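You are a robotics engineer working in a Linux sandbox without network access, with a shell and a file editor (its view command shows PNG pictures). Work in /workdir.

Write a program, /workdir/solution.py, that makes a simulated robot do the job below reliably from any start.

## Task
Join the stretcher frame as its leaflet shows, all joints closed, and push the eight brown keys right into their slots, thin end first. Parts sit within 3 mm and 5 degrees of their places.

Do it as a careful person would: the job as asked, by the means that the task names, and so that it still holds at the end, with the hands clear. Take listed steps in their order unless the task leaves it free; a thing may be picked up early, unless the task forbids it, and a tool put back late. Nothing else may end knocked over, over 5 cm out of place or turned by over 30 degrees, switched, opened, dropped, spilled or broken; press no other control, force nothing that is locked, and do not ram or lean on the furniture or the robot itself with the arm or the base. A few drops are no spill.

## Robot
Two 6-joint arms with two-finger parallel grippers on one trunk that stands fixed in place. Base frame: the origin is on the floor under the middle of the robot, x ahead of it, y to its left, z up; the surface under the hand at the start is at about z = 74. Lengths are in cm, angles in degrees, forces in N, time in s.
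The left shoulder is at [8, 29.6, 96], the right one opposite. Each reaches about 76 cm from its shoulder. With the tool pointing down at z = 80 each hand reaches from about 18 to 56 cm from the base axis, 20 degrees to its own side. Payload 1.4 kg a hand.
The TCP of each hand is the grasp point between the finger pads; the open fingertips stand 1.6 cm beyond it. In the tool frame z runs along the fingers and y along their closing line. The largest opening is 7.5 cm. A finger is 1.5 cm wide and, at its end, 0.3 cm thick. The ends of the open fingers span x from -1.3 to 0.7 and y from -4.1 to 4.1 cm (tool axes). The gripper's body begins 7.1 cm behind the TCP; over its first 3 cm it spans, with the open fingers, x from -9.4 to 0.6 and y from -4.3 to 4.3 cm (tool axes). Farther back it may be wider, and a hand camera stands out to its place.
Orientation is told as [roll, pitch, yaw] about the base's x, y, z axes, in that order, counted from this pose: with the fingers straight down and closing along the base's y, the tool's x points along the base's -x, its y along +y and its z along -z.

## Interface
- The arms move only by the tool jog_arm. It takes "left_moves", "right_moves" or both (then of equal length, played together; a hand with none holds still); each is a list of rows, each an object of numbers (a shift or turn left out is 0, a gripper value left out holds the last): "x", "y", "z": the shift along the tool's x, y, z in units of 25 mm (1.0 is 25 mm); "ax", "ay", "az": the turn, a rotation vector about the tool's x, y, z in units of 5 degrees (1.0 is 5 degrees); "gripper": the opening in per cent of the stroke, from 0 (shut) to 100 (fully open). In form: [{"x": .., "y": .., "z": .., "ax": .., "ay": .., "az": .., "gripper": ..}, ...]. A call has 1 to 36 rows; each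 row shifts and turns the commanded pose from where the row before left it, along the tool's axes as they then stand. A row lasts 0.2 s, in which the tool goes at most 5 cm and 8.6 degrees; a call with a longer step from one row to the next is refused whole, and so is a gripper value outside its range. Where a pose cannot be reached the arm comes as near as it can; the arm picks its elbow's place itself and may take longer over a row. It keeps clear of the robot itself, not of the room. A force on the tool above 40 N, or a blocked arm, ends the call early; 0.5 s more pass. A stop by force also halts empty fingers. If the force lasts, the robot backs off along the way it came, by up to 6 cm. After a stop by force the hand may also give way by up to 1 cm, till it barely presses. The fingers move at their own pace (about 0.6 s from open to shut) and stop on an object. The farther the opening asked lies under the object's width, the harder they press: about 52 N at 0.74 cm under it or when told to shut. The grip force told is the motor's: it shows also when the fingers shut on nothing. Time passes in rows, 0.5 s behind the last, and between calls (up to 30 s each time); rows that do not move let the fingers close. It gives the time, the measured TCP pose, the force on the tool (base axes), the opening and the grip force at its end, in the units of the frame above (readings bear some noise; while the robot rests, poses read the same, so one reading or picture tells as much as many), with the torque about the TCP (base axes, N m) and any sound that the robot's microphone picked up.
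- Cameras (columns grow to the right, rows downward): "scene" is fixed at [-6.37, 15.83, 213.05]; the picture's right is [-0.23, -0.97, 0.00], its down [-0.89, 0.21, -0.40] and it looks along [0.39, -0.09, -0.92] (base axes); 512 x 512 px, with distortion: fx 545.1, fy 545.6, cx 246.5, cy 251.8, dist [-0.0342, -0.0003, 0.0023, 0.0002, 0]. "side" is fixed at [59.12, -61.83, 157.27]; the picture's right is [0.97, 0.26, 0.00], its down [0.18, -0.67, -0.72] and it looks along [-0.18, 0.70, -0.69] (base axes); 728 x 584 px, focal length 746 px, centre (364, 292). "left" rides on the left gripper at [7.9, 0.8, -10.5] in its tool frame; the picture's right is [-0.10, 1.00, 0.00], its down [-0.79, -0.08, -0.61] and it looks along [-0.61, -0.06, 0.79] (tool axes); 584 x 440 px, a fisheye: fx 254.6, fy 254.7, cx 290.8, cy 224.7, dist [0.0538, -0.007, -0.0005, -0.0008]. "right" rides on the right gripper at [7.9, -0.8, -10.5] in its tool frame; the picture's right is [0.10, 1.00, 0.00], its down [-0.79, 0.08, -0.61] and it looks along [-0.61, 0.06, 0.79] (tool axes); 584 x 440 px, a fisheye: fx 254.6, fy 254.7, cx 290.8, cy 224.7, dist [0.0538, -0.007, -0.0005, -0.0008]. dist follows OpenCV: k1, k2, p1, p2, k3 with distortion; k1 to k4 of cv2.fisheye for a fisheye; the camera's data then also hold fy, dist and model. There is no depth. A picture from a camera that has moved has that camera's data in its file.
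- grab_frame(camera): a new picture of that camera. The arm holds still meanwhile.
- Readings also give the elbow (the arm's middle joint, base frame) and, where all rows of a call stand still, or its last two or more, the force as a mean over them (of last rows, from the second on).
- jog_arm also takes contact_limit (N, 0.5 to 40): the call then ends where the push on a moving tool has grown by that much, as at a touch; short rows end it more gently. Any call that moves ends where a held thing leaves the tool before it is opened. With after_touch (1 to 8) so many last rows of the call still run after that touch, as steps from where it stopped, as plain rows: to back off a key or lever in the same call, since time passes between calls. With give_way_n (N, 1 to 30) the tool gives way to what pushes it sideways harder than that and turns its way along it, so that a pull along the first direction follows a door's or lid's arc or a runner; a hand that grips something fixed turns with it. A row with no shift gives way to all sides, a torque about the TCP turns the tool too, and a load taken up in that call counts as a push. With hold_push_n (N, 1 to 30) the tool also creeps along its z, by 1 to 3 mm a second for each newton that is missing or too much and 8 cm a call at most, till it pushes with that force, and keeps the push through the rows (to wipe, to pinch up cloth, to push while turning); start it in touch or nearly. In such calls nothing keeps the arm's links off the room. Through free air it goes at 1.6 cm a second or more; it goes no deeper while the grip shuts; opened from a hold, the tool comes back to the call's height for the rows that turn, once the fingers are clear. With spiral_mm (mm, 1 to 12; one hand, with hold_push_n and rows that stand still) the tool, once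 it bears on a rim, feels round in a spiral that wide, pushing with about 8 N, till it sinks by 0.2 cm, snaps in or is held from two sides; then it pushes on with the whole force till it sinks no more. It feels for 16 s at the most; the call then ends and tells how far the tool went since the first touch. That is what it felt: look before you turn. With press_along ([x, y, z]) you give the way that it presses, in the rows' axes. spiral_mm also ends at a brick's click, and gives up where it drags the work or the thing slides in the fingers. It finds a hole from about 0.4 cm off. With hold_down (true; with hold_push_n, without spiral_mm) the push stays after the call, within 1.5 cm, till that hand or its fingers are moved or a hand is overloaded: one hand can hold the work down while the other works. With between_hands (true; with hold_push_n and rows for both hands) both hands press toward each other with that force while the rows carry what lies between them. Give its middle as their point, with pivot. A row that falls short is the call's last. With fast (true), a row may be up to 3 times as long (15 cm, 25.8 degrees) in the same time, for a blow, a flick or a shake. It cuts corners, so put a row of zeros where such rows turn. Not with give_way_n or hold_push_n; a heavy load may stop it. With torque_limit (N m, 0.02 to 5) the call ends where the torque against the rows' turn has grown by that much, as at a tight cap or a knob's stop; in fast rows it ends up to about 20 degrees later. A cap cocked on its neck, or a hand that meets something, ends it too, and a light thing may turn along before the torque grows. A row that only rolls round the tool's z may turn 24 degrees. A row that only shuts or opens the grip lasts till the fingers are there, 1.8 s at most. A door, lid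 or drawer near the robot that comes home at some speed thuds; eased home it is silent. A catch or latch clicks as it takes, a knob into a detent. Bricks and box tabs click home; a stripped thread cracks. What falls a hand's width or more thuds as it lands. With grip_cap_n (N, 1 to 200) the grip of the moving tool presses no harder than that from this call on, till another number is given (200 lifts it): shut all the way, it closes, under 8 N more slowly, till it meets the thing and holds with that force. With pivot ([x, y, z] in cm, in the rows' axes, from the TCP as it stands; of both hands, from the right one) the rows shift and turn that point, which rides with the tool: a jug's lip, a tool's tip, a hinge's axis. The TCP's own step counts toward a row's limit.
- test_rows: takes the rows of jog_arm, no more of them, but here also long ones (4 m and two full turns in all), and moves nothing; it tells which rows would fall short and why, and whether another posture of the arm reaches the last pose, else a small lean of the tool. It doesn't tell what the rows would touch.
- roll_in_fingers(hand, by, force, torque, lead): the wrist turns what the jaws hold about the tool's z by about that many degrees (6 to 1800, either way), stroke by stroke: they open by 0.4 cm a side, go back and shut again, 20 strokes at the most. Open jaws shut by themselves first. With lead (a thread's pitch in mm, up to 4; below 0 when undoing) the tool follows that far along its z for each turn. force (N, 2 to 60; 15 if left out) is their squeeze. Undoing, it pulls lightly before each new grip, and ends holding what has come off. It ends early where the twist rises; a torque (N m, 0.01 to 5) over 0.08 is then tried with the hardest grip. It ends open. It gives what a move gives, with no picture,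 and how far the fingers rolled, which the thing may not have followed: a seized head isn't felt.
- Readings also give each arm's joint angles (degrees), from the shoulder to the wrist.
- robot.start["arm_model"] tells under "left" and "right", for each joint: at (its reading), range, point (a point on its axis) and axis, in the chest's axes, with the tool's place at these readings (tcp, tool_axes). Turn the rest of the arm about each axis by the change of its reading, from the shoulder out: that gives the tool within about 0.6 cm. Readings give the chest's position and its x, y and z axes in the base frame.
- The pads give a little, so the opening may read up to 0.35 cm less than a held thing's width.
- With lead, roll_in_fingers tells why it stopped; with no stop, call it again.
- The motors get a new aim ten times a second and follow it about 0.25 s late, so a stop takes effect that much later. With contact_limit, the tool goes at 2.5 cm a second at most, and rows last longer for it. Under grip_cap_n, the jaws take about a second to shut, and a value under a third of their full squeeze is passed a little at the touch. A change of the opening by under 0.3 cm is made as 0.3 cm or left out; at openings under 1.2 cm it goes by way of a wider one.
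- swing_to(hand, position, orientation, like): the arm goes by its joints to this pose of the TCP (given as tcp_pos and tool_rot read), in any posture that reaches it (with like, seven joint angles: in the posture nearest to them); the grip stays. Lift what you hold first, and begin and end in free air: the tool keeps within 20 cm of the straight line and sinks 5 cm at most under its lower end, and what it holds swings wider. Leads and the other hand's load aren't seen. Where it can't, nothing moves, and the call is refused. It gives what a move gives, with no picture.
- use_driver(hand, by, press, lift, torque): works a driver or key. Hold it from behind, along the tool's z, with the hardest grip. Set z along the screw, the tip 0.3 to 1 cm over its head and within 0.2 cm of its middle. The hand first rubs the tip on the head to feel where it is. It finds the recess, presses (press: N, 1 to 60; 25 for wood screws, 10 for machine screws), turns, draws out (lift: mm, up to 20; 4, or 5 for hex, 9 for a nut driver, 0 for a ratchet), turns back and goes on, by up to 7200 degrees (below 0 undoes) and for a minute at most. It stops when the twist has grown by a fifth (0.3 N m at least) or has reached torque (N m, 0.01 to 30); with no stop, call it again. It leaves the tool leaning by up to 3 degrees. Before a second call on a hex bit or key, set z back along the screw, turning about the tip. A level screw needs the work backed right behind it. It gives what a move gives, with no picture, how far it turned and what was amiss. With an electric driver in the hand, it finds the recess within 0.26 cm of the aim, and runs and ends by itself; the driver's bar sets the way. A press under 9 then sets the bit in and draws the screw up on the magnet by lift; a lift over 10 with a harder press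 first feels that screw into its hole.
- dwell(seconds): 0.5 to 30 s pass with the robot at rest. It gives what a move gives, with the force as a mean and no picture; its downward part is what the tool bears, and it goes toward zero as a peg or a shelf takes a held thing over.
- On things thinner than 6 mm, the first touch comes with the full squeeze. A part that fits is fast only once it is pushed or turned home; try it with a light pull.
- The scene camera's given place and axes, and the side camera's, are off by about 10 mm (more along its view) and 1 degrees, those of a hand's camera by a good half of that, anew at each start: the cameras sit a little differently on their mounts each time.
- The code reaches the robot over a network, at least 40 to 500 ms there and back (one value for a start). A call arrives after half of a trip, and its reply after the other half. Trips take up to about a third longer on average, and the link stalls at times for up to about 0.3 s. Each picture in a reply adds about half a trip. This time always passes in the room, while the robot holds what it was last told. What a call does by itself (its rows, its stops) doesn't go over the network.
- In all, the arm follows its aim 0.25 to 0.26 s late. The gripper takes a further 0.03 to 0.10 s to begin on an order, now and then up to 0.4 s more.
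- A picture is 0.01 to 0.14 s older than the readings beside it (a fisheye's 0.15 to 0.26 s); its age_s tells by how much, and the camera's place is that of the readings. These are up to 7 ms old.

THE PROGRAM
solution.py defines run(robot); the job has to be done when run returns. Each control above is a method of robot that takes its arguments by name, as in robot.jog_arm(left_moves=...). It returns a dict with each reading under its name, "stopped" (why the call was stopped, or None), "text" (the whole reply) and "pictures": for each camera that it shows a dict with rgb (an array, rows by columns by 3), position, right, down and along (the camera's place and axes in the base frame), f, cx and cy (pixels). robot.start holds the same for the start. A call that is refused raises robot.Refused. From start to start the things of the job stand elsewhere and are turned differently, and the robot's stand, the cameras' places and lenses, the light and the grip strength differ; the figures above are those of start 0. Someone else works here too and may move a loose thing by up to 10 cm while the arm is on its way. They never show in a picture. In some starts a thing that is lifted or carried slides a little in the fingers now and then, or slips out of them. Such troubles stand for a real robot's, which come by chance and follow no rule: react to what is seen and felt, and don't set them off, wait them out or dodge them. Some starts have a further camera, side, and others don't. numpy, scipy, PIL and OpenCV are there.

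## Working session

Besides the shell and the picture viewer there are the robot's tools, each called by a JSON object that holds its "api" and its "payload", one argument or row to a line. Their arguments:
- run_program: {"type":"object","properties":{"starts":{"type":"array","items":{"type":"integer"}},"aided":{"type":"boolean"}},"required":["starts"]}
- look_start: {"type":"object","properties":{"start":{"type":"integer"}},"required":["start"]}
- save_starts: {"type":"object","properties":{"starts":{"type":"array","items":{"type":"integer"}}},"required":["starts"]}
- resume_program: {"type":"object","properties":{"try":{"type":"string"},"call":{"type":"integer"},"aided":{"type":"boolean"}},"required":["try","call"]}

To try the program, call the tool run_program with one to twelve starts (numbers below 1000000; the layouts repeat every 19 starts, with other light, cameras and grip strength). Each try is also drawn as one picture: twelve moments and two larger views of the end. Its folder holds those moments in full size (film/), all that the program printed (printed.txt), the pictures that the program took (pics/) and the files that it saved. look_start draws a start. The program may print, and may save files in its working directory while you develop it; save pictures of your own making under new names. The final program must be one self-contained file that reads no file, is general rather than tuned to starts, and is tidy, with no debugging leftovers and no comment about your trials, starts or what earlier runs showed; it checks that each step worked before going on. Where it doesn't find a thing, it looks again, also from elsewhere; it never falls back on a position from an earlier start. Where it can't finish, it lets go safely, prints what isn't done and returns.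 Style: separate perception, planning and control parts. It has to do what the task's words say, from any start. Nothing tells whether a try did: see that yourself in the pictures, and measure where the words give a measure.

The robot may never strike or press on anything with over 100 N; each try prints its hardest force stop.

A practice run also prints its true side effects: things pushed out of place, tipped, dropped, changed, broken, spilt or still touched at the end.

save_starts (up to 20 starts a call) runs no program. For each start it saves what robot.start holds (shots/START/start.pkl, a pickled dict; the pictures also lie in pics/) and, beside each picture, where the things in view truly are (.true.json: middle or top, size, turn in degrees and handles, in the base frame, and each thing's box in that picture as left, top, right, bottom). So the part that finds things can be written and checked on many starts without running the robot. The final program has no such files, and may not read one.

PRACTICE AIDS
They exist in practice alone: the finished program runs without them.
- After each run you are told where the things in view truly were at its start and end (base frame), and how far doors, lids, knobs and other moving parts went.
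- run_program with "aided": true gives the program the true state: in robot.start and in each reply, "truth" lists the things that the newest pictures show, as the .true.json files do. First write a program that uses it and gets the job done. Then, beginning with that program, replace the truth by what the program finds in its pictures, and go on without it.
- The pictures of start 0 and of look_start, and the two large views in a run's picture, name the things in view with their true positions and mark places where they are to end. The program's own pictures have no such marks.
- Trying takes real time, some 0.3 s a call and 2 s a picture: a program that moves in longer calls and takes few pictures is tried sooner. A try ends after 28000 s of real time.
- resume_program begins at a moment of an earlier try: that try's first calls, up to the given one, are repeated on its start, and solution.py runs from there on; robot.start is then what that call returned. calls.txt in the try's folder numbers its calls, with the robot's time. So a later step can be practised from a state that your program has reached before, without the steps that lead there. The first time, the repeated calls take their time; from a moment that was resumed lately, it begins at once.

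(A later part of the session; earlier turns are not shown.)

```bash
cd /workdir && cat src/10_geometry.py src/20_shapes.py src/65_frame.py src/70_arm.py
```

```text
"""Join a stretcher frame and key its corners with two arms.

Lengths are in cm, angles in degrees, forces in N. Poses are 4 x 4 matrices in the base frame.
The file has five parts: geometry, perception, planning, control and the job itself.
"""
import functools
import itertools
from collections import Counter, namedtuple

import cv2
import numpy as np
from scipy.ndimage import maximum_filter1d
from scipy.spatial.transform import Rotation

HANDS = ("left", "right")


class Setback(Exception):
    """A step did not go as meant; the job looks again and plans anew."""


class GiveUp(Exception):
    """The job can't be finished."""


# ======================================================================================
# Geometry
# ======================================================================================

TABLE_Z = 74.0
UP = np.array([0.0, 0.0, 1.0])
TOOL_DOWN = np.diag([-1.0, 1.0, -1.0])


def rot(vector):
    """Rotation matrix of a rotation vector in degrees."""
    return cv2.Rodrigues(np.radians(np.asarray(vector, float)))[0]


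def rot_vector(matrix):
    return Rotation.from_matrix(matrix).as_rotvec(degrees=True)


def pose(position=(0, 0, 0), matrix=None):
    out = np.eye(4)
    out[:3, 3] = position
    if matrix is not None:
        out[:3, :3] = matrix
    return out


def flat(x, y, z, yaw=0.0):
    """Level poses at points, turned about the vertical."""
    x, y, z, yaw = np.broadcast_arrays(x, y, z, np.radians(yaw))
    out = np.tile(np.eye(4), x.shape + (1, 1))
    out[..., 0, 0] = out[..., 1, 1] = np.cos(yaw)
    out[..., 1, 0], out[..., 0, 1] = np.sin(yaw), -np.sin(yaw)
    out[..., :3, 3] = np.stack([x, y, z], -1)
    return out


def inverse(p):
    return pose(-p[:3, :3].T @ p[:3, 3], p[:3, :3].T)


def apply(poses, points):
    """The points as each of the poses places them."""
    moved = np.asarray(points, float) @ np.swapaxes(poses[..., :3, :3], -1, -2)
    return moved + (poses[..., :3, 3] if np.ndim(points) == 1 else poses[..., None, :3, 3])


def shifted(poses, offset):
    out = np.array(poses)
    out[..., :3, 3] += offset
    return out


def nudged(p, step):
    """The pose shifted by step[:3] and turned about its own origin by step[3:]."""
    return pose(p[:3, 3] + step[:3], rot(step[3:]) @ p[:3, :3])


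def difference(a, b):
    """The step that nudges b onto a."""
    return np.r_[a[:3, 3] - b[:3, 3], rot_vector(a[:3, :3] @ b[:3, :3].T)]


def yaw_of(p):
    return np.degrees(np.arctan2(p[1, 0], p[0, 0]))


def level(p, z):
    """The level pose under or over this one."""
    return flat(p[0, 3], p[1, 3], z, yaw_of(p))


def wrap(angle, period=360.0):
    return (angle + period / 2) % period - period / 2


def unit(v):
    return v / (np.linalg.norm(v, axis=-1, keepdims=True) + 1e-12)


def norm(v):
    return float(np.linalg.norm(v))


def lattice(*axes):
    """All combinations of the values on the axes, as rows."""
    return np.stack(np.meshgrid(*axes, indexing="ij"), -1).reshape(-1, len(axes)).astype(float)


def spread_of(*deviations):
    return np.diag(np.square(deviations, dtype=float))


def lever(offset):
    """How a step of one frame moves a frame that is fixed to it at this offset."""
    out = np.eye(6)
    out[:3, 3:] = np.radians(np.cross(np.eye(3), offset).T)
    return out


def both(matrix):
    """A rotation acting on the shift and on the turn of a step."""
    return np.kron(np.eye(2), matrix)


def angle_about(axis, a, b):
    """The signed angles from a to b about an axis."""
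    return np.degrees(np.arctan2(np.cross(a, b) @ axis, (a * b).sum(-1) - (a @ axis) * (b @ axis)))


def turned(vectors, axis, angles):
    """Each vector turned about the axis by its own angle."""
    angles = np.radians(angles)[..., None]
    along = (vectors @ axis)[..., None] * axis
    return along + (vectors - along) * np.cos(angles) + np.cross(axis, vectors) * np.sin(angles)


# ======================================================================================
# Perception: shapes of the parts
# ======================================================================================

BENCH, WOOD, WOOD_SIDE, BROWN, HOLE, FINGER, UNKNOWN = range(7)

BAR_HEIGHT, BAR_WIDTH, BRACE_WIDTH = 3.4, 3.2, 2.6
LONG_HALF, SHORT_HALF, TENON_LENGTH = 20.0, 6.8, 2.2
TENON_WIDTH, TENON_HEIGHT, CHAMFER = 2.2, 1.0, 0.2
CORNER_AT = LONG_HALF - BAR_WIDTH / 2
LONG_SLOT_AT, SHORT_SLOT_AT = 13.2, 3.2
MORTISE_DARK, SLOT_DARK = (2.28, 1.0), (1.54, 0.53)      # the part of each opening that looks dark
KEY_HALF, KEY_THICK, KEY_HEAD, KEY_TIP, KEY_BEVEL = 2.49, 0.5, 1.82, 1.14, 0.14
RACK_HALF, RACK_PLATE, RACK_TOP = (11.0, 7.5), 0.4, 1.62
RAIL_AT, RAIL_WIDTH, RAIL_HALF = 4.0, 2.52, 10.5
BAR_Z, BAR_TOP = TABLE_Z + BAR_HEIGHT / 2, TABLE_Z + BAR_HEIGHT
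# Sections of a finger: tool z, from x, to x, inner and outer face counted from the pad.
FINGER_SECTIONS = ((-5.2, -6.55, 0.82, 0.37, 2.32), (-1.12, -2.8, 0.75, 0.05, 0.72),
                   (1.6, -0.52, 0.7, 0.0, 0.28))

BLOCK_FACES = ((0, 1, 3, 2), (4, 5, 7, 6), (0, 1, 5, 4), (2, 3, 7, 6), (0, 2, 6, 4), (1, 3, 7, 5))
BLOCK_EDGES = [(tuple(sorted(set(f) & set(g))), (i, j))
               for (i, f), (j, g) in itertools.combinations(enumerate(BLOCK_FACES), 2)
               if len(set(f) & set(g)) == 2]


def loft(sections):
    """Convex blocks between rectangles (x, y0, y1, z0, z1) that follow each other along x."""
    rings = [[(x, y, z) for y in (y0, y1) for z in (z0, z1)] for x, y0, y1, z0, z1 in sections]
    return [np.array(a + b, float) for a, b in zip(rings, rings[1:])]


def box(x0, x1, y0, y1, z0, z1):
    return loft([(x0, y0, y1, z0, z1), (x1, y0, y1, z0, z1)])


def taper(sections):
    """Like loft, for centred rectangles (x, width, height)."""
    return loft([(x, -w / 2, w / 2, -h / 2, h / 2) for x, w, h in sections])


class Shape:
    """Convex blocks with a material each, and points along their edges."""

    def __init__(self, groups, spacing=0.2):
        self.corners = np.array([b for blocks, _ in groups for b in blocks])
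        self.material = np.array([m for blocks, m in groups for _ in blocks])
        quads = self.corners[:, np.array(BLOCK_FACES)]
        normal = unit(np.cross(quads[:, :, 2] - quads[:, :, 0], quads[:, :, 3] - quads[:, :, 1]))
        outward = quads.mean(2) - self.corners.mean(1)[:, None]
        self.normal = normal * np.sign((normal * outward).sum(-1, keepdims=True))
        self.offset = (self.normal * quads.mean(2)).sum(-1)
        rows = []
        for block, corners in enumerate(self.corners):
            for (a, b), faces in BLOCK_EDGES:
                length = norm(corners[b] - corners[a])
                count = int(round(length / spacing))
                rows += [(block, a, b, *faces, k, (k + 0.5) / count) for k in range(count)]
        rows = np.array(rows)
        block, a, b, face_a, face_b, self.rank = rows[:, :6].astype(int).T
        start, end = self.corners[block, a], self.corners[block, b]
        self.points = start + rows[:, 6:] * (end - start)
        self.tangents = unit(end - start)
        self.sides = np.stack([self.normal[block, face_a], self.normal[block, face_b]], 1)
        self.spacing = spacing
        self.half = np.abs(self.corners).max((0, 1))
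        self.holes = self.corners[self.material == HOLE].mean(1)


def hole(at, size):
    """A dark opening in a bar's inner face; its lower lip is lit."""
    width, height = size
    return box(at - width / 2, at + width / 2, BAR_WIDTH / 2 - 0.02, BAR_WIDTH / 2 + 0.003,
               0.055 - height / 2, 0.055 + height / 2)


def long_shape():
    """x runs along the bar, y out of the face with the mortises, z up."""
    holes = hole(0, MORTISE_DARK)
    for s in (-1, 1):
        holes += hole(s * CORNER_AT, MORTISE_DARK) + hole(s * LONG_SLOT_AT, SLOT_DARK)
    body = taper([(-LONG_HALF, BAR_WIDTH, BAR_HEIGHT), (LONG_HALF, BAR_WIDTH, BAR_HEIGHT)])
    return Shape([(body, WOOD), (holes, HOLE)])


def short_shape(width, slots):
    """x runs along the bar, y out of the face with the key slots, z up."""
    blocks = taper([(-SHORT_HALF, width, BAR_HEIGHT), (SHORT_HALF, width, BAR_HEIGHT)])
    w, h, end = TENON_WIDTH, TENON_HEIGHT, SHORT_HALF + TENON_LENGTH
    holes = []
    for s in (-1, 1):
        blocks += taper([(s * SHORT_HALF, w, h), (s * (end - CHAMFER), w, h),
                         (s * end, w - 2 * CHAMFER, h - 2 * CHAMFER)])
        if slots:
            holes += hole(s * SHORT_SLOT_AT, SLOT_DARK)
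    return Shape([(blocks, WOOD), (holes, HOLE)])


def key_shape():
    """x points to the thin end, z up."""
    return Shape([(taper([(-KEY_HALF, KEY_HEAD, KEY_THICK), (KEY_HALF - KEY_BEVEL, KEY_TIP, KEY_THICK),
                          (KEY_HALF, KEY_TIP - 2.4 * KEY_BEVEL, KEY_THICK - 2 * KEY_BEVEL)]), BROWN)], 0.1)


def rack_shape():
    """x runs along the rails; the origin lies on the bench."""
    blocks = box(-RACK_HALF[0], RACK_HALF[0], -RACK_HALF[1], RACK_HALF[1], 0, RACK_PLATE)
    for y in (-RAIL_AT, RAIL_AT):
        blocks += box(-RAIL_HALF, RAIL_HALF, y - RAIL_WIDTH / 2, y + RAIL_WIDTH / 2, RACK_PLATE, RACK_TOP)
    return Shape([(blocks, WOOD)])


LONG, SHORT, BRACE = long_shape(), short_shape(BAR_WIDTH, True), short_shape(BRACE_WIDTH, False)
KEY, RACK = key_shape(), rack_shape()


@functools.cache
def gripper_shape(opening, margin=0.0):
    """The fingers and the gripper's body in the tool frame."""
    fingers = []
    for s in (-1, 1):
        rings = [(z + margin, x0 - margin, x1 + margin, s * (opening / 2 + inner - margin),
                  s * (opening / 2 + outer + margin)) for z, x0, x1, inner, outer in FINGER_SECTIONS]
        fingers += [b[:, [1, 2, 0]] for b in loft(rings)]
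    base = FINGER_SECTIONS[0][0] + 0.3
    reach = max(opening / 2 + 3.0, 5.2)
    roots = [box(-9.4, 1.0, *sorted((s * (opening / 2 - 0.1), s * (opening / 2 + 3.0))), -7.0, base)[0]
             for s in (-1, 1)]
    body = box(-9.4, 1.2, -reach, reach, -20.0, -5.9)
    return Shape([(fingers, FINGER), (roots + body, UNKNOWN)], 0.1)


Misfit = namedtuple("Misfit", "aside gap turn")


class Frame:
    """How far the frame is joined, judged from the believed poses."""

    def __init__(self, world):
        self.world, self.keys = world, world.keys
        self.closing, self.stamped = sorted(world.longs, key=lambda bar: bar.stamp)
        *shorts, brace = sorted(world.pieces, key=lambda piece: piece.shape is BRACE)
        self.homes = {}
        for bars, choices in ((shorts, itertools.permutations(SHORT_HOMES)), ([brace], zip(BRACE_HOMES))):
            self.homes.update(zip(bars, min(choices, key=lambda homes: sum(map(self.distance, bars, homes)))))
        self.pieces = list(self.homes)
        self.homes[self.closing] = CLOSING_HOME
        self.slots = slots_of([self.stamped, self.closing], sorted(shorts, key=lambda bar: self.homes[bar][0, 3]))

    def distance(self, bar, home):
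        step = difference(bar.pose, self.stamped.pose @ home)
        return np.sqrt(norm(step[:2]) + 0.15 * abs(step[5]))

    def place_of(self, bar, gap):
        """A bar's pose this far from home."""
        return level(self.stamped.pose, BAR_Z) @ shifted(self.homes[bar], (0, gap, 0))

    def misfit(self, bar):
        return Misfit(*difference(inverse(self.stamped.pose) @ bar.pose, self.homes[bar])[[0, 1, 5]])

    def lined_up(self, bar, most_gap):
        aside, gap, turn = self.misfit(bar)
        return abs(aside) < 1.5 and -0.6 < gap < most_gap and abs(turn) < 8

    def entered(self, bar):
        return self.lined_up(bar, TENON_LENGTH - 0.3)

    def tenons(self, piece):
        """How far a piece's tenons lie aside of their mortises: at the stamped bar and at the closing bar."""
        aside, _, turn = self.misfit(piece)
        swing = np.radians(turn) * (SHORT_HALF + TENON_LENGTH)
        return aside + swing, aside - swing

    def astray(self):
        """The piece, if any, whose free tenon the closing bar would miss."""
        far = {piece: self.tenons(piece)[1] for piece in self.pieces}
        worst = max(far, key=lambda piece: abs(far[piece] - np.median([0, *far.values()])))
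        if max(far.values()) - min(far.values()) > 0.22 or abs(far[worst]) > 0.45:
            return worst
        return next((piece for piece in self.pieces if self.misfit(piece).gap > 0.7), None)

    def keep_solid(self):
        """Parts can't lie in each other: moves the believed pieces to between the long bars."""
        _, gap, turn = self.misfit(self.closing)
        for piece in filter(self.entered, self.pieces):
            room = gap + np.radians(turn) * self.homes[piece][0, 3] if self.entered(self.closing) else np.inf
            now = self.misfit(piece).gap
            if not piece.holder:
                self.world.shift([piece], (np.clip(now, 0, max(room, 0)) - now) * self.stamped.pose[:3, 1])

    def mouth(self, bar):
        """The pose from which a bar is slid in: just before the joints that it closes, and in line with them."""
        if bar is not self.closing:
            return self.place_of(bar, TENON_LENGTH + 0.35)
        far = [self.tenons(piece)[1] for piece in self.pieces]
        gap = TENON_LENGTH + 0.35 + max(self.misfit(piece).gap for piece in self.pieces)
        return shifted(self.place_of(bar, gap), (min(far) + max(far)) / 2 * self.stamped.pose[:3, 0])

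    def off_line(self, bar):
        """How far a bar's side of the joints that it closes is off their line."""
        if bar is not self.closing:
            return self.tenons(bar)[0]
        return (bar.pose - self.mouth(bar))[:3, 3] @ self.stamped.pose[:3, 0]

    def openness(self):
        """The widest that a corner's two joints are open together, or how far the frame is out of square."""
        aside, gap, turn = self.misfit(self.closing)
        return max(gap + abs(np.radians(turn)) * CORNER_AT, abs(aside))

    def key_in(self, slot):
        return next((key for key in self.keys if key.host is slot.bar and abs(slot.tip_of(key)[1]) < 2), None)

    def depths(self):
        """How deep each slot's key is in it."""
        return np.array([slot.tip_of(key)[0] if key else 0 for slot, key in zip(self.slots, map(self.key_in, self.slots))])

    def bars(self):
        """The bars that are in the frame."""
        return [self.stamped] + list(filter(self.entered, self.homes))


# ======================================================================================
# Control: one arm
# ======================================================================================

FULL_OPENING, FULL_FORCE = 7.5, 200.0
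LEAST_ELBOW = 33.0


class Arm:
    """Moves one tool to true poses; it keeps track of the pose that the motors are told to hold."""

    def __init__(self, robot, world, name):
        self.robot, self.world, self.name = robot, world, name
        self.model = world.hands[name]
        self.command = self.model.reading

    @property
    def tool(self):
        return self.model.tool

    @property
    def opening(self):
        return self.model.opening

    @property
    def load(self):
        return next((thing for thing in self.world.things if thing.holder is self.model), None)

    def send(self, rows, **options):
        """Plays rows; it is a setback if the arm stops early or falls short."""
        for first in range(0, len(rows), 36):
            try:
                reply = self.robot.jog_arm(**{self.name + "_moves": rows[first:first + 36]}, **options)
            except self.robot.Refused as refusal:
                self.command = self.model.reading
                raise Setback(f"a move was refused: {refusal}") from refusal
            self.world.read(reply)
            short = [key for key in reply if "out of reach" in key and any("az" in row for row in rows)]
            stopped = reply["stopped"] or next(iter(short), None)
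            if stopped:
                self.command = self.model.reading
                raise Setback(stopped)

    def play(self, commands, speed, turn, opening=None, **options):
        """Takes the command smoothly through a list of poses, at most speed cm and turn degrees a row."""
        knots = [self.command] + commands
        elbows = self.model.kinematics.solve(np.array(knots))[:, 2]
        if elbows[1:].min() < min(LEAST_ELBOW, elbows[0] - 0.5):
            raise Setback("the arm would be stretched")
        steps = [difference(b, a) for a, b in zip(knots, knots[1:])]
        marks = np.cumsum([0] + [max(norm(s[:3]) / speed, norm(s[3:]) / turn, 1e-6) for s in steps])
        count = int(np.ceil(marks[-1] + min(marks[-1], 3.0)))
        pace = np.minimum(np.minimum(np.arange(1, count + 1), np.arange(count, 0, -1)), 4.0)
        rows, last = [], self.command
        for mark in np.cumsum(pace) / pace.sum() * marks[-1]:
            k = min(np.searchsorted(marks, mark), len(steps)) - 1
            now = nudged(knots[k], steps[k] * (mark - marks[k]) / (marks[k + 1] - marks[k]))
            local = inverse(last) @ now
            values = np.r_[local[:3, 3] / 2.5, rot_vector(local[:3, :3]) / 5.0]
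            rows.append(dict(zip(("x", "y", "z", "ax", "ay", "az"), map(float, values))))
            last = now
        if opening is not None:
            rows[0]["gripper"], options["grip_cap_n"] = 100 * min(opening / FULL_OPENING, 1.0), FULL_FORCE
        self.command = commands[-1]
        self.send(rows, **options)

    def move(self, *tools, speed=3.0, turn=7.0, **options):
        """Goes through true tool poses in free air, on straight lines."""
        lead = difference(self.command, self.model.reading)
        if norm(lead[:3]) > 0.6 or norm(lead[3:]) > 2.0:
            self.command = self.model.reading
        self.play([self.model.reading_for(tool) for tool in tools], speed, turn, **options)

    def nudge(self, step, speed=1.0, **options):
        """Shifts and turns the command by a step in the base frame."""
        self.play([nudged(self.command, np.r_[step, np.zeros(6 - len(step))])], speed, 3.0, **options)

    def steer(self, tool, speed=1.0, shift=0.06, turn=0.5, tries=3, **options):
        """Goes straight to a true pose close by, and works off what the joints' friction leaves.

        The wrist sticks in small turns, which would shift the tool; so these are left out.
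        """
        wanted = self.model.reading_for(tool)
        for share in [1.0] + [0.85] * (tries - 1):
            left = difference(wanted, self.model.reading)
            left[3:] *= norm(left[3:]) >= turn
            if norm(left[:3]) < shift and not left[3:].any():
                break
            self.nudge(share * left, speed, **options)

    def press_to(self, floor, depth):
        """Tells the tool to be under a height as read; the depth holds at 40 cm from the base, nearer the arm is stiffer."""
        radius = norm(self.command[:2, 3] - self.model.kinematics.base[:2])
        self.nudge((floor - depth * min(radius / 40, 1) - self.command[2, 3]) * UP, 0.3)

    def relax(self):
        """Takes back most of the push with which the hand leans on something."""
        lead = difference(self.command, self.model.reading)[:3]
        if norm(lead) > 0.25:
            self.nudge(-lead * (1 - 0.15 / norm(lead)))

    def wiggle(self, step, swing, strokes):
        """Shifts the command slowly while it swings up and down, the last time to the side that swing names."""
        swings = [swing * (-1) ** k for k in reversed(range(strokes))] + [0.0]
        self.play([shifted(self.command, step * k / len(swings) + swing * UP) for k, swing in enumerate(swings, 1)], 0.17, 3.0)

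    def grip(self, opening, force=FULL_FORCE):
        """Sets the opening; with opening 0 it squeezes with that force. Gives the opening reached."""
        row = {"gripper": 100 * min(opening / FULL_OPENING, 1.0)}
        self.send([row] + [{"x": 0.0}] * (5 if force < FULL_FORCE else 1), grip_cap_n=force)
        return self.opening
```

```bash
cd /workdir && cat src/40_world.py src/45_eyes.py
```

```text
# ======================================================================================
# Perception: one Kalman filter over the arms' errors, the fixed camera and the parts
# ======================================================================================


class Thing(Body):
    """A part that the filter follows. While it rides in a hand (holder) or in a bar (host), grip is its pose there."""

    def __init__(self, shape, state):
        super().__init__(shape, None)
        self.state = state
        self.lost = True
        self.holder = self.host = self.grip = None
        self.facing = 0.0       # evidence that its holes face the way that its pose says
        self.narrow = 0.0       # evidence that it is the brace
        self.stamp = 0.0        # evidence that it bears the stamp

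    @property
    def base(self):
        """The frame that it rides in, if any."""
        return self.holder.tool if self.holder else self.host.pose if self.host else None


class HandModel:
    """Where a tool truly is, as a linear function of unknown joint offsets, sag, play and mounting errors."""

    SPREAD = np.concatenate([[0.8, 0.8, 0.8, 1.6, 1.6, 1.6],      # joint offsets
                             [0.05, 0.06, 0.3, 0.3],              # sag under gravity
                             [0.04] * 6,                          # play
                             [0.15, 0.15, 0.15, 0.3, 0.3, 0.3],   # tool
                             [1.0, 1.0, 0.3, 0.2, 0.2, 0.9],      # arm's base
                             [0.06, 0.06],                        # link lengths
                             [0.05, 0.05, 0.04, 0.1, 0.1, 0.1]])  # what changes from place to place

    def __init__(self, kinematics):
        self.kinematics = kinematics
        self.values = np.zeros(len(self.SPREAD))
        self.values[10:16] = -0.06
        self.play = np.zeros(6)
        self.joints = self.reading = self.state = None
        self.mount = self.lens = None
        self.opening = 7.5

    def follow(self, joints):
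        """Notes on which side of its play each joint lies."""
        if self.joints is not None:
            self.play = np.clip(self.play + (joints - self.joints) / 0.1, -1, 1)
        self.joints = joints

    def effects(self, reading, joints):
        _, axes, points = self.kinematics.forward(joints)
        tcp, matrix = reading[:3, 3], reading[:3, :3]
        turns = np.vstack([np.radians(np.cross(axes, tcp - points).T), axes.T])
        loads = (((points[1] + points[2]) / 2, 1.3, 1), ((points[2] + points[3]) / 2, 1.0, 2),
                 (points[4], 0.6, 3), (apply(reading, (-4, 0, -10)), 1.0, 5))
        torque = [sum(mass * axes[j] @ np.cross(centre - points[j], -0.0981 * UP)
                      for centre, mass, last in loads if j <= last) for j in range(1, 5)]
        links = np.vstack([unit(np.diff(points[1:4], axis=0)).T, np.zeros((3, 2))])
        return np.hstack([turns, turns[:, 1:5] * torque, turns * self.play, both(matrix),
                          lever(tcp - points[0]), links, np.eye(6)])

    @property
    def tool(self):
        return nudged(self.reading, self.effects(self.reading, self.joints) @ self.values)

    def tool_at(self, joints):
        reading = self.kinematics.forward(joints)[0]
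        return nudged(reading, self.effects(reading, joints) @ self.values)

    def reading_for(self, tool):
        """The reading at which the tool will truly have this pose."""
        reading = tool
        for _ in range(3):
            joints = self.kinematics.solve(reading)
            joints[2] = max(joints[2], 20.0)
            reading = nudged(tool, -self.effects(reading, joints) @ self.values)
        return reading

    def joints_for(self, tools):
        """About the joint angles that will be read at these true poses."""
        base = self.kinematics.base
        stand = nudged(pose(base), self.values[22:28]) @ pose(-base)
        mount = nudged(pose(), self.values[16:22])
        return self.kinematics.solve(inverse(stand) @ tools @ inverse(mount)) - self.values[:6]

    def margins(self, tools):
        return self.kinematics.margin(self.joints_for(tools))

    def bulk(self):
        """Rough shapes of the whole arm, to know what it hides from other cameras."""
        _, _, points = self.kinematics.forward(self.joints)
        tool = self.tool
        bodies = [Body(gripper_shape(round(self.opening, 1), 0.3), tool, traced=False),
                  Body(WRIST_SHAPE, tool, traced=False)]
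        for a, b in zip(points[1:3], points[2:4]):
            x = unit(b - a)
            y = unit(np.cross(UP, x))
            bodies.append(Body(LINK_SHAPE, pose((a + b) / 2, np.stack([x, y, np.cross(x, y)], 1)), traced=False))
        return bodies


WRIST_SHAPE = Shape([(box(-11, 2, -6, 6, -28, -12) + box(0, 10, -2.5, 2.5, -16, -8.5), UNKNOWN)], 5.0)
LINK_SHAPE = Shape([(box(-17, 17, -4.5, 4.5, -5, 5), UNKNOWN)], 5.0)


class World:
    """What is believed about the arms and the parts, with one joint covariance."""

    def __init__(self, start):
        self.covariance = np.zeros((0, 0))
        chest = pose(start["chest position"], Rotation.from_matrix(np.array(start["chest axes"]).T).as_matrix())
        self.hands = {name: HandModel(Kinematics(start["arm_model"][name], chest)) for name in HANDS}
        for hand in self.hands.values():
            hand.state = self.extend(spread_of(*hand.SPREAD))
        self.scene_pose = View(start["pictures"]["scene"]).pose
        self.scene_state = self.extend(spread_of(0.8, 0.8, 1.3, 0.7, 0.7, 0.7))
        self.all = [Thing(shape, self.extend(np.zeros((6, 6))))
                    for shape in [RACK] + [LONG] * 2 + [SHORT] * 3 + [KEY] * 8]
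        self.rack, self.longs, self.pieces, self.keys = self.all[0], self.all[1:3], self.all[3:6], self.all[6:]
        self.read(start)
        for name in HANDS:
            self.calibrate_mount(name, start["pictures"][name])

    @property
    def things(self):
        return [thing for thing in self.all if not thing.lost and not (thing.host and thing.host.lost)]

    def extend(self, block):
        old, new = len(self.covariance), len(block)
        self.covariance = np.pad(self.covariance, (0, new))
        self.covariance[old:, old:] = block
        return slice(old, old + new)

    def read(self, readings):
        """Takes in the readings after a move."""
        for name, hand in self.hands.items():
            turn = Rotation.from_euler("xyz", readings[name + "_tool_rot"], degrees=True).as_matrix()
            reading = pose(readings[name + "_tcp_pos"], turn @ TOOL_DOWN)
            if hand.reading is not None:
                step = difference(reading, hand.reading)
                kept = np.exp(-norm(step[:3]) / 8 - norm(step[3:]) / 25)
                local = slice(hand.state.stop - 6, hand.state.stop)
                hand.values[-6:] *= kept
                self.covariance[local] *= kept
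                self.covariance[:, local] *= kept
                self.covariance[local, local] += (1 - kept ** 2) * spread_of(*hand.SPREAD[-6:])
            joints = hand.kinematics.solve(reading)
            if joints[2] < 22:
                joints = np.array(readings[name + "_joint angles"])[hand.kinematics.used]
            hand.reading, hand.opening = reading, readings[name + "_grip_width"]
            hand.follow(joints)
        self.carry()

    def carry(self):
        for thing in self.things:
            if thing.grip is not None:
                thing.pose = thing.base @ thing.grip

    def shift(self, things, step):
        for thing in things:
            thing.pose = shifted(thing.pose, step)
        self.carry()

    def through_hand(self, hand, point):
        """How the state moves a frame that rides on a tool."""
        rows = np.zeros((6, len(self.covariance)))
        rows[:, hand.state] = lever(point - hand.tool[:3, 3]) @ hand.effects(hand.reading, hand.joints)
        return rows

    def through_base(self, thing):
        """How the state moves a thing by moving what it rides in."""
        if thing.holder:
            return self.through_hand(thing.holder, thing.pose[:3, 3])
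        return lever(thing.pose[:3, 3] - thing.host.pose[:3, 3]) @ self.dependence(thing.host)

    def dependence(self, thing):
        """How the state moves a thing."""
        if thing.grip is None:
            return np.eye(len(self.covariance))[thing.state]
        rows = self.through_base(thing)
        rows[:, thing.state] = both(thing.base[:3, :3])
        return rows

    def deviation(self, thing):
        rows = self.dependence(thing)
        return np.sqrt(np.diag(rows @ self.covariance @ rows.T))

    def restate(self, thing, rows):
        change = np.eye(len(self.covariance))
        change[thing.state] = rows
        self.covariance = change @ self.covariance @ change.T

    def attach(self, thing, hand=None, bar=None):
        """From now on the thing moves with the hand, or with the bar."""
        rows = self.dependence(thing)
        thing.holder, thing.host = hand, bar
        self.restate(thing, both(thing.base[:3, :3].T) @ (rows - self.through_base(thing)))
        thing.grip = inverse(thing.base) @ thing.pose

    def seat(self, thing, spread):
        """The pads have closed on a thing: they centre it between them and turn it parallel to them."""
        grip = thing.grip
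        middle = apply(grip, apply(inverse(grip), (0, 0, 1)) * (1, 0, 0))
        turn = np.degrees(np.cross(grip[:3, 1], (0, np.sign(grip[1, 1]), 0)))
        thing.grip = pose(middle * (1, 0, 1), rot(turn)) @ pose(-middle) @ grip
        self.carry()
        self.loosen([thing], spread + np.abs(np.r_[middle * (0, 0.3, 0), 0.3 * turn]), thing.holder.tool)

    def detach(self, thing):
        self.restate(thing, self.dependence(thing))
        thing.holder = thing.host = thing.grip = None

    def lose(self, thing):
        self.detach(thing)
        thing.lost = True

    def tie(self, key, bar, where, spread):
        """A key is known to have this pose by its place in a bar."""
        self.put(key, where, np.zeros(6))
        key.host, key.grip = bar, inverse(bar.pose) @ where
        self.loosen([key], spread, where)

    def loosen(self, things, spread, frame=None):
        """The things may have moved together by this spread, told in a frame (else about their middle)."""
        if frame is None:
            frame = pose(np.mean([t.pose[:3, 3] for t in things], 0))
        effect = np.zeros((len(self.covariance), 6))
        for thing in things:
            axes = np.eye(3) if thing.grip is None else thing.base[:3, :3].T
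            effect[thing.state] = both(axes) @ lever(thing.pose[:3, 3] - frame[:3, 3]) @ both(frame[:3, :3])
        self.covariance += effect @ spread_of(*spread) @ effect.T

    def put(self, thing, where, spread):
        """Forgets what was known of a loose thing's pose and takes this one."""
        self.covariance[thing.state] = self.covariance[:, thing.state] = 0
        self.covariance[thing.state, thing.state] = spread_of(*spread)
        thing.holder = thing.host = thing.grip = None
        thing.pose, thing.lost = where, False
        self.carry()

    def correct(self, step):
        for hand in self.hands.values():
            hand.values += step[hand.state]
        self.scene_pose = nudged(self.scene_pose, step[self.scene_state])
        for thing in self.things:
            if thing.grip is None:
                thing.pose = nudged(thing.pose, step[thing.state])
            else:
                thing.grip = nudged(thing.grip, step[thing.state])
        self.carry()

    def measure(self, rows, surprise, spread):
        """Takes in a direct measurement: rows times the state's error is surprise."""
        gain = self.covariance @ rows.T @ np.linalg.inv(rows @ self.covariance @ rows.T + spread_of(*spread))
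        self.covariance = self.covariance - gain @ rows @ self.covariance
        self.correct(gain @ surprise)

    def rest(self, things, height):
        """These things lie level at this height."""
        for thing in things:
            surprise = difference(level(thing.pose, height), thing.pose)[2:5]
            self.measure(self.dependence(thing)[2:5], surprise, (0.005, 0.05, 0.05))

    def calibrate_mount(self, name, picture):
        """Finds how the hand's camera sits on the tool from the outline of the fingers."""
        hand, view = self.hands[name], View(picture)
        fingers = Body(gripper_shape(round(hand.opening, 1)), inverse(view.pose) @ hand.reading, rides=True)
        fit(view, [fingers], [fingers], spread_of(0.5, 0.5, 0.7, 0.3, 0.3, 0.3), (25, 15, 8, 4, 2, 2))
        hand.mount, hand.lens = inverse(fingers.pose), view

    def view_of(self, camera, picture):
        """The picture as a view, with the bodies that hide things from it."""
        view = View(picture)
        view.hand, view.colours = self.hands.get(camera), Colours(view)
        view.covers = [body for name, hand in self.hands.items() if name != camera for body in hand.bulk()]
        if view.hand:
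            fingers = gripper_shape(round(view.hand.opening, 1), 0.05)
            view.covers.append(Body(fingers, inverse(view.hand.mount), rides=True, traced=False))
        self.update(view)
        return view

    def update(self, view):
        """Gives a view its camera's pose, how the state moves that, and the bodies, all as now believed."""
        self.carry()
        if view.hand:
            view.pose = view.hand.tool @ view.hand.mount
            view.rows = self.through_hand(view.hand, view.pose[:3, 3])
        else:
            view.pose, view.rows = self.scene_pose, np.eye(len(self.covariance))[self.scene_state]
        view.bodies = self.things + view.covers

    def first_guess(self, view):
        """The camera's pose, searched for widely if it is only roughly known against the things."""
        loose = [thing for thing in self.things if not (thing.host or thing).holder]
        pivot = view.hand.tool[:3, 3] if view.hand else view.pose[:3, 3]
        sways = []
        for thing in loose:
            rows = (lever(pivot - view.pose[:3, 3]) @ view.rows
                    - lever(pivot - thing.pose[:3, 3]) @ self.dependence(thing))
            sways.append(np.sqrt(np.diag(rows @ self.covariance @ rows.T)))
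        sway = np.min(sways, 0) if sways else np.zeros(6)
        if not view.hand or sway.max() < 0.5:
            return view.pose
        return inverse(align(view, view.bodies, loose, 1.3 * sway, pivot)) @ view.pose

    def observe(self, view, things):
        """Takes in what a view shows of these things. Gives those that should show but don't fit."""
        self.update(view)
        believed = {thing: thing.pose for thing in [view] + self.things}
        guess = view.pose = self.first_guess(view)
        for thing in self.things:
            thing.traced = thing in things
        counts = np.bincount(Outline(view, view.bodies).body, minlength=len(view.bodies)) if things else ()
        seen = [thing for thing, count in zip(self.things, counts) if count >= 6]
        misfits, eased = [], []
        while seen:
            for thing in self.things:
                thing.traced = thing in seen
            view.pose, free = guess, [view] + seen
            rows = np.vstack([view.rows] + [self.dependence(thing) for thing in seen])
            noise = np.array((0.012, 0.012, 0.008, 0.08, 0.08, 0.08)) * (1 if view.hand else 4)
            prior = rows @ self.covariance @ rows.T + spread_of(*[0.01] * 3, *[0.03] * 3, *np.tile(noise, len(seen)))
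            after, view.outline = fit(view, view.bodies, free, prior, (12, 8, 5, 3, 2) if view.hand else (5, 3, 2, 2),
                                      [believed[thing] for thing in free])
            step = np.concatenate([difference(thing.pose, believed[thing]) for thing in free])
            for thing in seen:
                thing.pose = believed[thing]
            poor = [thing for thing in seen if thing.share < self.least_share(view, thing)]
            moved = self.most_moved(seen, prior, step)
            if poor:
                misfits += poor
                seen = [thing for thing in seen if thing not in poor]
            elif moved and moved not in eased:
                eased.append(moved)
                self.unsettle(moved)
            else:
                gain = self.covariance @ rows.T @ np.linalg.inv(prior)
                self.covariance = self.covariance - gain @ (prior - after) @ gain.T
                self.covariance = (self.covariance + self.covariance.T) / 2
                self.correct(gain @ step)
                break
        view.seen += seen
        self.update(view)
        return misfits

    def unsettle(self, thing):
        """A thing may have moved in the ways that are open to it."""
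        if thing.holder:
            self.loosen([thing], (0.4, 0.04, 0.4, 0.4, 3, 3 if thing.shape is KEY else 0.4), thing.holder.tool)
        elif thing.host:
            self.loosen([thing], (0.4, 0.1, 0.02, 0.3, 1, 3), thing.pose)
        else:
            self.loosen([thing], (0.5, 0.5, 0, 0, 0, 4))

    @staticmethod
    def least_share(view, thing):
        """How much of a thing's outline must be found for the fit to count."""
        if not view.hand:
            return 0.35
        return 0.7 if thing.holder and thing.shape is not KEY else 0.55

    @staticmethod
    def most_moved(things, prior, step):
        """The thing, if any, whose own motion explains a surprise far beyond what the prior allows."""
        weights = np.linalg.inv(prior)
        pull, gains = weights @ step, []
        for k, thing in enumerate(things, 1):
            own = 6 * k + (np.arange(6) if thing.holder else np.array([0, 1, 5]))
            gains.append(pull[own] @ np.linalg.solve(weights[np.ix_(own, own)], pull[own]))
        return things[int(np.argmax(gains))] if max(gains) > 40 else None


# ======================================================================================
# Perception: the bench's free area, and keeping every part in sight
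# ======================================================================================

CELL = 0.25
MAP_X, MAP_Y = np.arange(5, 100, CELL), np.arange(-70, 80, CELL)
SURE_HEIGHT, TALLEST = 79.5, 93.0       # an unknown thing is taken to reach the first, and may reach the second
KEY_HEIGHTS = KEY_THICK / 2 + np.array([TABLE_Z + RACK_TOP, TABLE_Z, BAR_TOP, TABLE_Z + RACK_PLATE])


def cells_of(points):
    """Index of the map's cells under points."""
    return tuple(np.clip(((points[..., k] - axis[0]) / CELL + 0.5).astype(np.int32), 0, len(axis) - 1)
                 for k, axis in enumerate((MAP_X, MAP_Y)))


class Terrain:
    """Where the bench is bare, and how high the things that aren't the job's may reach, from a scene picture."""

    def __init__(self, view, things):
        bare = (view.colours.bench > 0.5) | (cv2.dilate(silhouette(view, things), disc(3)) > 0)
        bare = cv2.morphologyEx(bare.astype(np.uint8), cv2.MORPH_CLOSE, disc(3))
        bare = cv2.morphologyEx(bare, cv2.MORPH_OPEN, disc(3)) * view.usable
        self.top = np.full((len(MAP_X), len(MAP_Y)), TALLEST, np.float32)
        for z in (90, 87, 84, 82, SURE_HEIGHT, TABLE_Z):
            self.top[overhead(view, bare, MAP_X, MAP_Y, z) > 0.5] = z
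        green = overhead(view, view.colours.bench, MAP_X, MAP_Y, TABLE_Z) > 0.5
        green = cv2.morphologyEx(green.astype(np.uint8), cv2.MORPH_OPEN, disc(2))
        columns = green.sum(0) * CELL > 15
        ys, starts = MAP_Y[columns], MAP_X[green.argmax(0)[columns]]
        lines = lattice(np.arange(10, 45, 0.2), np.linspace(-0.06, 0.06, 25))
        votes = np.exp(-((lines[:, :1] + lines[:, 1:] * ys - starts) / 0.3) ** 2).sum(1)
        front, slope = lines[votes.argmax()]
        inward = MAP_X[:, None] - front - slope * MAP_Y
        self.bench = (self.top == TABLE_Z) & (inward > 0) & (MAP_Y > ys.min()) & (MAP_Y < ys.max())
        self.top[inward < 1.5] = TABLE_Z


class Eyes:
    """Takes pictures, keeps the world up to date with them and finds parts that are not where they were."""

    def __init__(self, robot):
        self.robot, self.world = robot, World(robot.start)
        self.terrain = None

    def look(self, camera):
        world = self.world
        view = world.view_of(camera, self.robot.grab_frame(camera=camera)["pictures"][camera])
        misfits = world.observe(view, world.things)
        found = [thing for thing in misfits if self.follow(view, thing)]
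        found += self.find_lost(view)
        if found:
            world.observe(view, found)
        self.tell_apart(view)
        return view

    def survey(self):
        """Looks at the whole bench from the fixed camera."""
        view = self.look("scene")
        if self.terrain is None or not any(thing.lost for thing in self.world.all):
            self.terrain = Terrain(view, self.world.things)

    def follow(self, view, thing):
        """Tries for a thing that doesn't fit its place whether it lies close by; it is lost if it is plainly gone."""
        if thing.holder:
            return self.follow_load(view, thing)
        if thing.shown < 15 or not (view.hand or absent(view, thing)):
            return False
        body = snapped(view, thing.shape, thing.pose, [b for b in view.bodies if b is not thing])
        if view.hand and body.share > 0.7 and body.matched >= 15:
            self.world.unsettle(thing)
            if not thing.host:
                thing.pose = body.pose
            return True
        if thing.shape is not RACK and absent(view, thing) and self.may_be_gone(thing):
            self.world.lose(thing)
            self.world.update(view)
        return False

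    @staticmethod
    def may_be_gone(thing):
        """Whether a thing can leave its place by itself; a key that is home can't."""
        return not thing.host or abs(thing.grip[1, 3]) > BAR_WIDTH / 2 + 0.4

    def follow_load(self, view, thing):
        """Finds a part that has slid or tipped in the fingers."""
        tool, others = thing.holder.tool, [body for body in view.bodies if body is not thing]
        tip = 15 if thing.shape is KEY else 5
        slips = lattice([0], [0], (0, 0.5) if thing.shape is KEY else (0, 0.7, 1.4, 2.1), [0], (0, tip, -tip), [0])
        body = max((snapped(view, thing.shape, tool @ nudged(pose(), slip) @ thing.grip, others,
                            (0.8, 0.03, 0.4, 0.3, tip / 2, 0.3)) for slip in slips), key=lambda b: b.merit)
        if body.share > 0.6:
            thing.grip = inverse(tool) @ body.pose
            self.world.carry()
        self.world.unsettle(thing)
        return True

    def find_lost(self, view):
        """Searches a picture for the lost things: near their last place, or all over the bench."""
        found = []
        for group in ([self.world.rack], self.world.longs, self.world.pieces, self.world.keys):
            lost = [thing for thing in group if thing.lost]
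            if not lost:
                continue
            if group is self.world.keys and not self.world.rack.lost and all(key.pose is None for key in lost):
                centre, radius = self.world.rack.pose[:3, 3], 12
            elif view.hand:
                centre, radius = apply(view.pose, (0, 0, view.pose[2, 3] - TABLE_Z)), 22
            else:
                centre, radius = np.array([52.0, 8.0]), 50
            for body in sorted(self.sightings(view, lost[0].shape, centre, radius), key=lambda b: -b.merit):
                if lost and self.may_lie(body.shape, body.pose):
                    thing = min(lost, key=lambda t: 0 if t.pose is None else norm(t.pose[:2, 3] - body.pose[:2, 3]))
                    self.adopt(view, thing, body)
                    found.append(thing)
                    lost.remove(thing)
        return found

    def sightings(self, view, shape, centre, radius):
        """Yields the bodies of this kind that a picture shows beside those that are accounted for."""
        heights = KEY_HEIGHTS if shape is KEY else [TABLE_Z if shape is RACK else BAR_Z]
        shapes = (SHORT, BRACE) if shape in (SHORT, BRACE) else (shape,)
        for height in heights:
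            for rough in itertools.islice(search(view, shapes[0], height, view.bodies, centre, radius), 14):
                if not self.may_lie(shape, rough):
                    continue
                body = max((snapped(view, kind, rough @ flat(0, 0, 0, end), view.bodies)
                            for kind in shapes for end in ((0, 180) if shape is KEY else (0,))), key=lambda b: b.merit)
                if body.merit > (0.5 if view.hand else 0.25 if shape is RACK else 0.4) and body.matched >= 8:
                    yield body

    def may_lie(self, shape, where):
        """Whether there is room for a thing at this pose and, for a key, something for it to lie on."""
        spine = apply(where, lattice(np.linspace(-0.7, 0.7, 9) * shape.half[0], [0], [0]))
        support = TABLE_Z
        for other in self.world.things:
            local = np.abs(apply(inverse(other.pose), spine))
            over = (local[:, :2] < other.shape.half[:2]).all(1) & (other.holder is None)
            if over.any() and (shape is not KEY or other.shape is KEY):
                return False
            if over[4]:
                on_rail = abs(local[4, 1] - RAIL_AT) < RAIL_WIDTH / 2
                support = TABLE_Z + (RACK_TOP if on_rail else RACK_PLATE) if other.shape is RACK else BAR_TOP
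        if shape is not KEY:
            return True
        ring = cells_of(apply(where, lattice((-2.5, 0, 2.5), (-2, 2), [0])))
        if support == TABLE_Z and (self.terrain is None or self.terrain.bench[ring].mean() < 0.8):
            return False
        return abs(where[2, 3] - KEY_THICK / 2 - support) < 0.1

    def adopt(self, view, thing, body):
        """Takes a body that was found in a picture for a lost thing."""
        where = body.pose
        if thing.pose is not None and thing.shape is not KEY and where[:3, 0] @ thing.pose[:3, 0] < 0:
            where = where @ flat(0, 0, 0, 180)
        rough = 3.0 if thing.pose is None else 1.5
        fallen = thing.shape is KEY and thing.pose is not None and where[2, 3] > TABLE_Z + KEY_THICK
        askew = (0.3, 4, 4) if fallen else (0.003, 0.02, 0.02)
        if thing.pose is None:
            thing.shape = body.shape
        self.world.put(thing, where, (rough, rough, *askew, 6))
        thing.facing = 0.0
        self.world.update(view)

    def tell_apart(self, view):
        """Gathers evidence on which bar is stamped, which piece is the brace and where the holes face."""
        world = self.world
        seen = [thing for thing in view.seen if not thing.holder and not thing.lost]
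        for bar in set(seen) & set(world.longs):
            bar.stamp = max(bar.stamp, stamp_cue(view, bar))
        if not self.brace_known():
            for piece in set(seen) & set(world.pieces):
                others = [body for body in view.bodies if body is not piece]
                brace, short = (snapped(view, shape, piece.pose, others) for shape in (BRACE, SHORT))
                piece.narrow += (brace.merit - short.merit) * min(short.shown / 100, 1)
            for piece in world.pieces:
                shape = BRACE if piece is max(world.pieces, key=lambda p: p.narrow) else SHORT
                if shape is not piece.shape and not piece.lost:
                    world.loosen([piece], (0.3, 0.3, 0, 0, 0, 1))
                piece.shape = shape
        for bar in seen:
            if view.hand and bar.shape in (LONG, SHORT):
                bar.facing = min(bar.facing + hole_cue(view, bar), 8.0)
                if bar.facing < 0 and not any(key.host is bar for key in world.keys):
                    bar.pose, bar.facing = bar.pose @ flat(0, 0, 0, 180), -bar.facing

    def brace_known(self):
        second, first = sorted(piece.narrow for piece in self.world.pieces)[1:]
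        return first - second > 0.8

    def stamp_known(self):
        other, stamped = sorted(bar.stamp for bar in self.world.longs)
        return stamped > 0.025 and stamped > 2 * other
```

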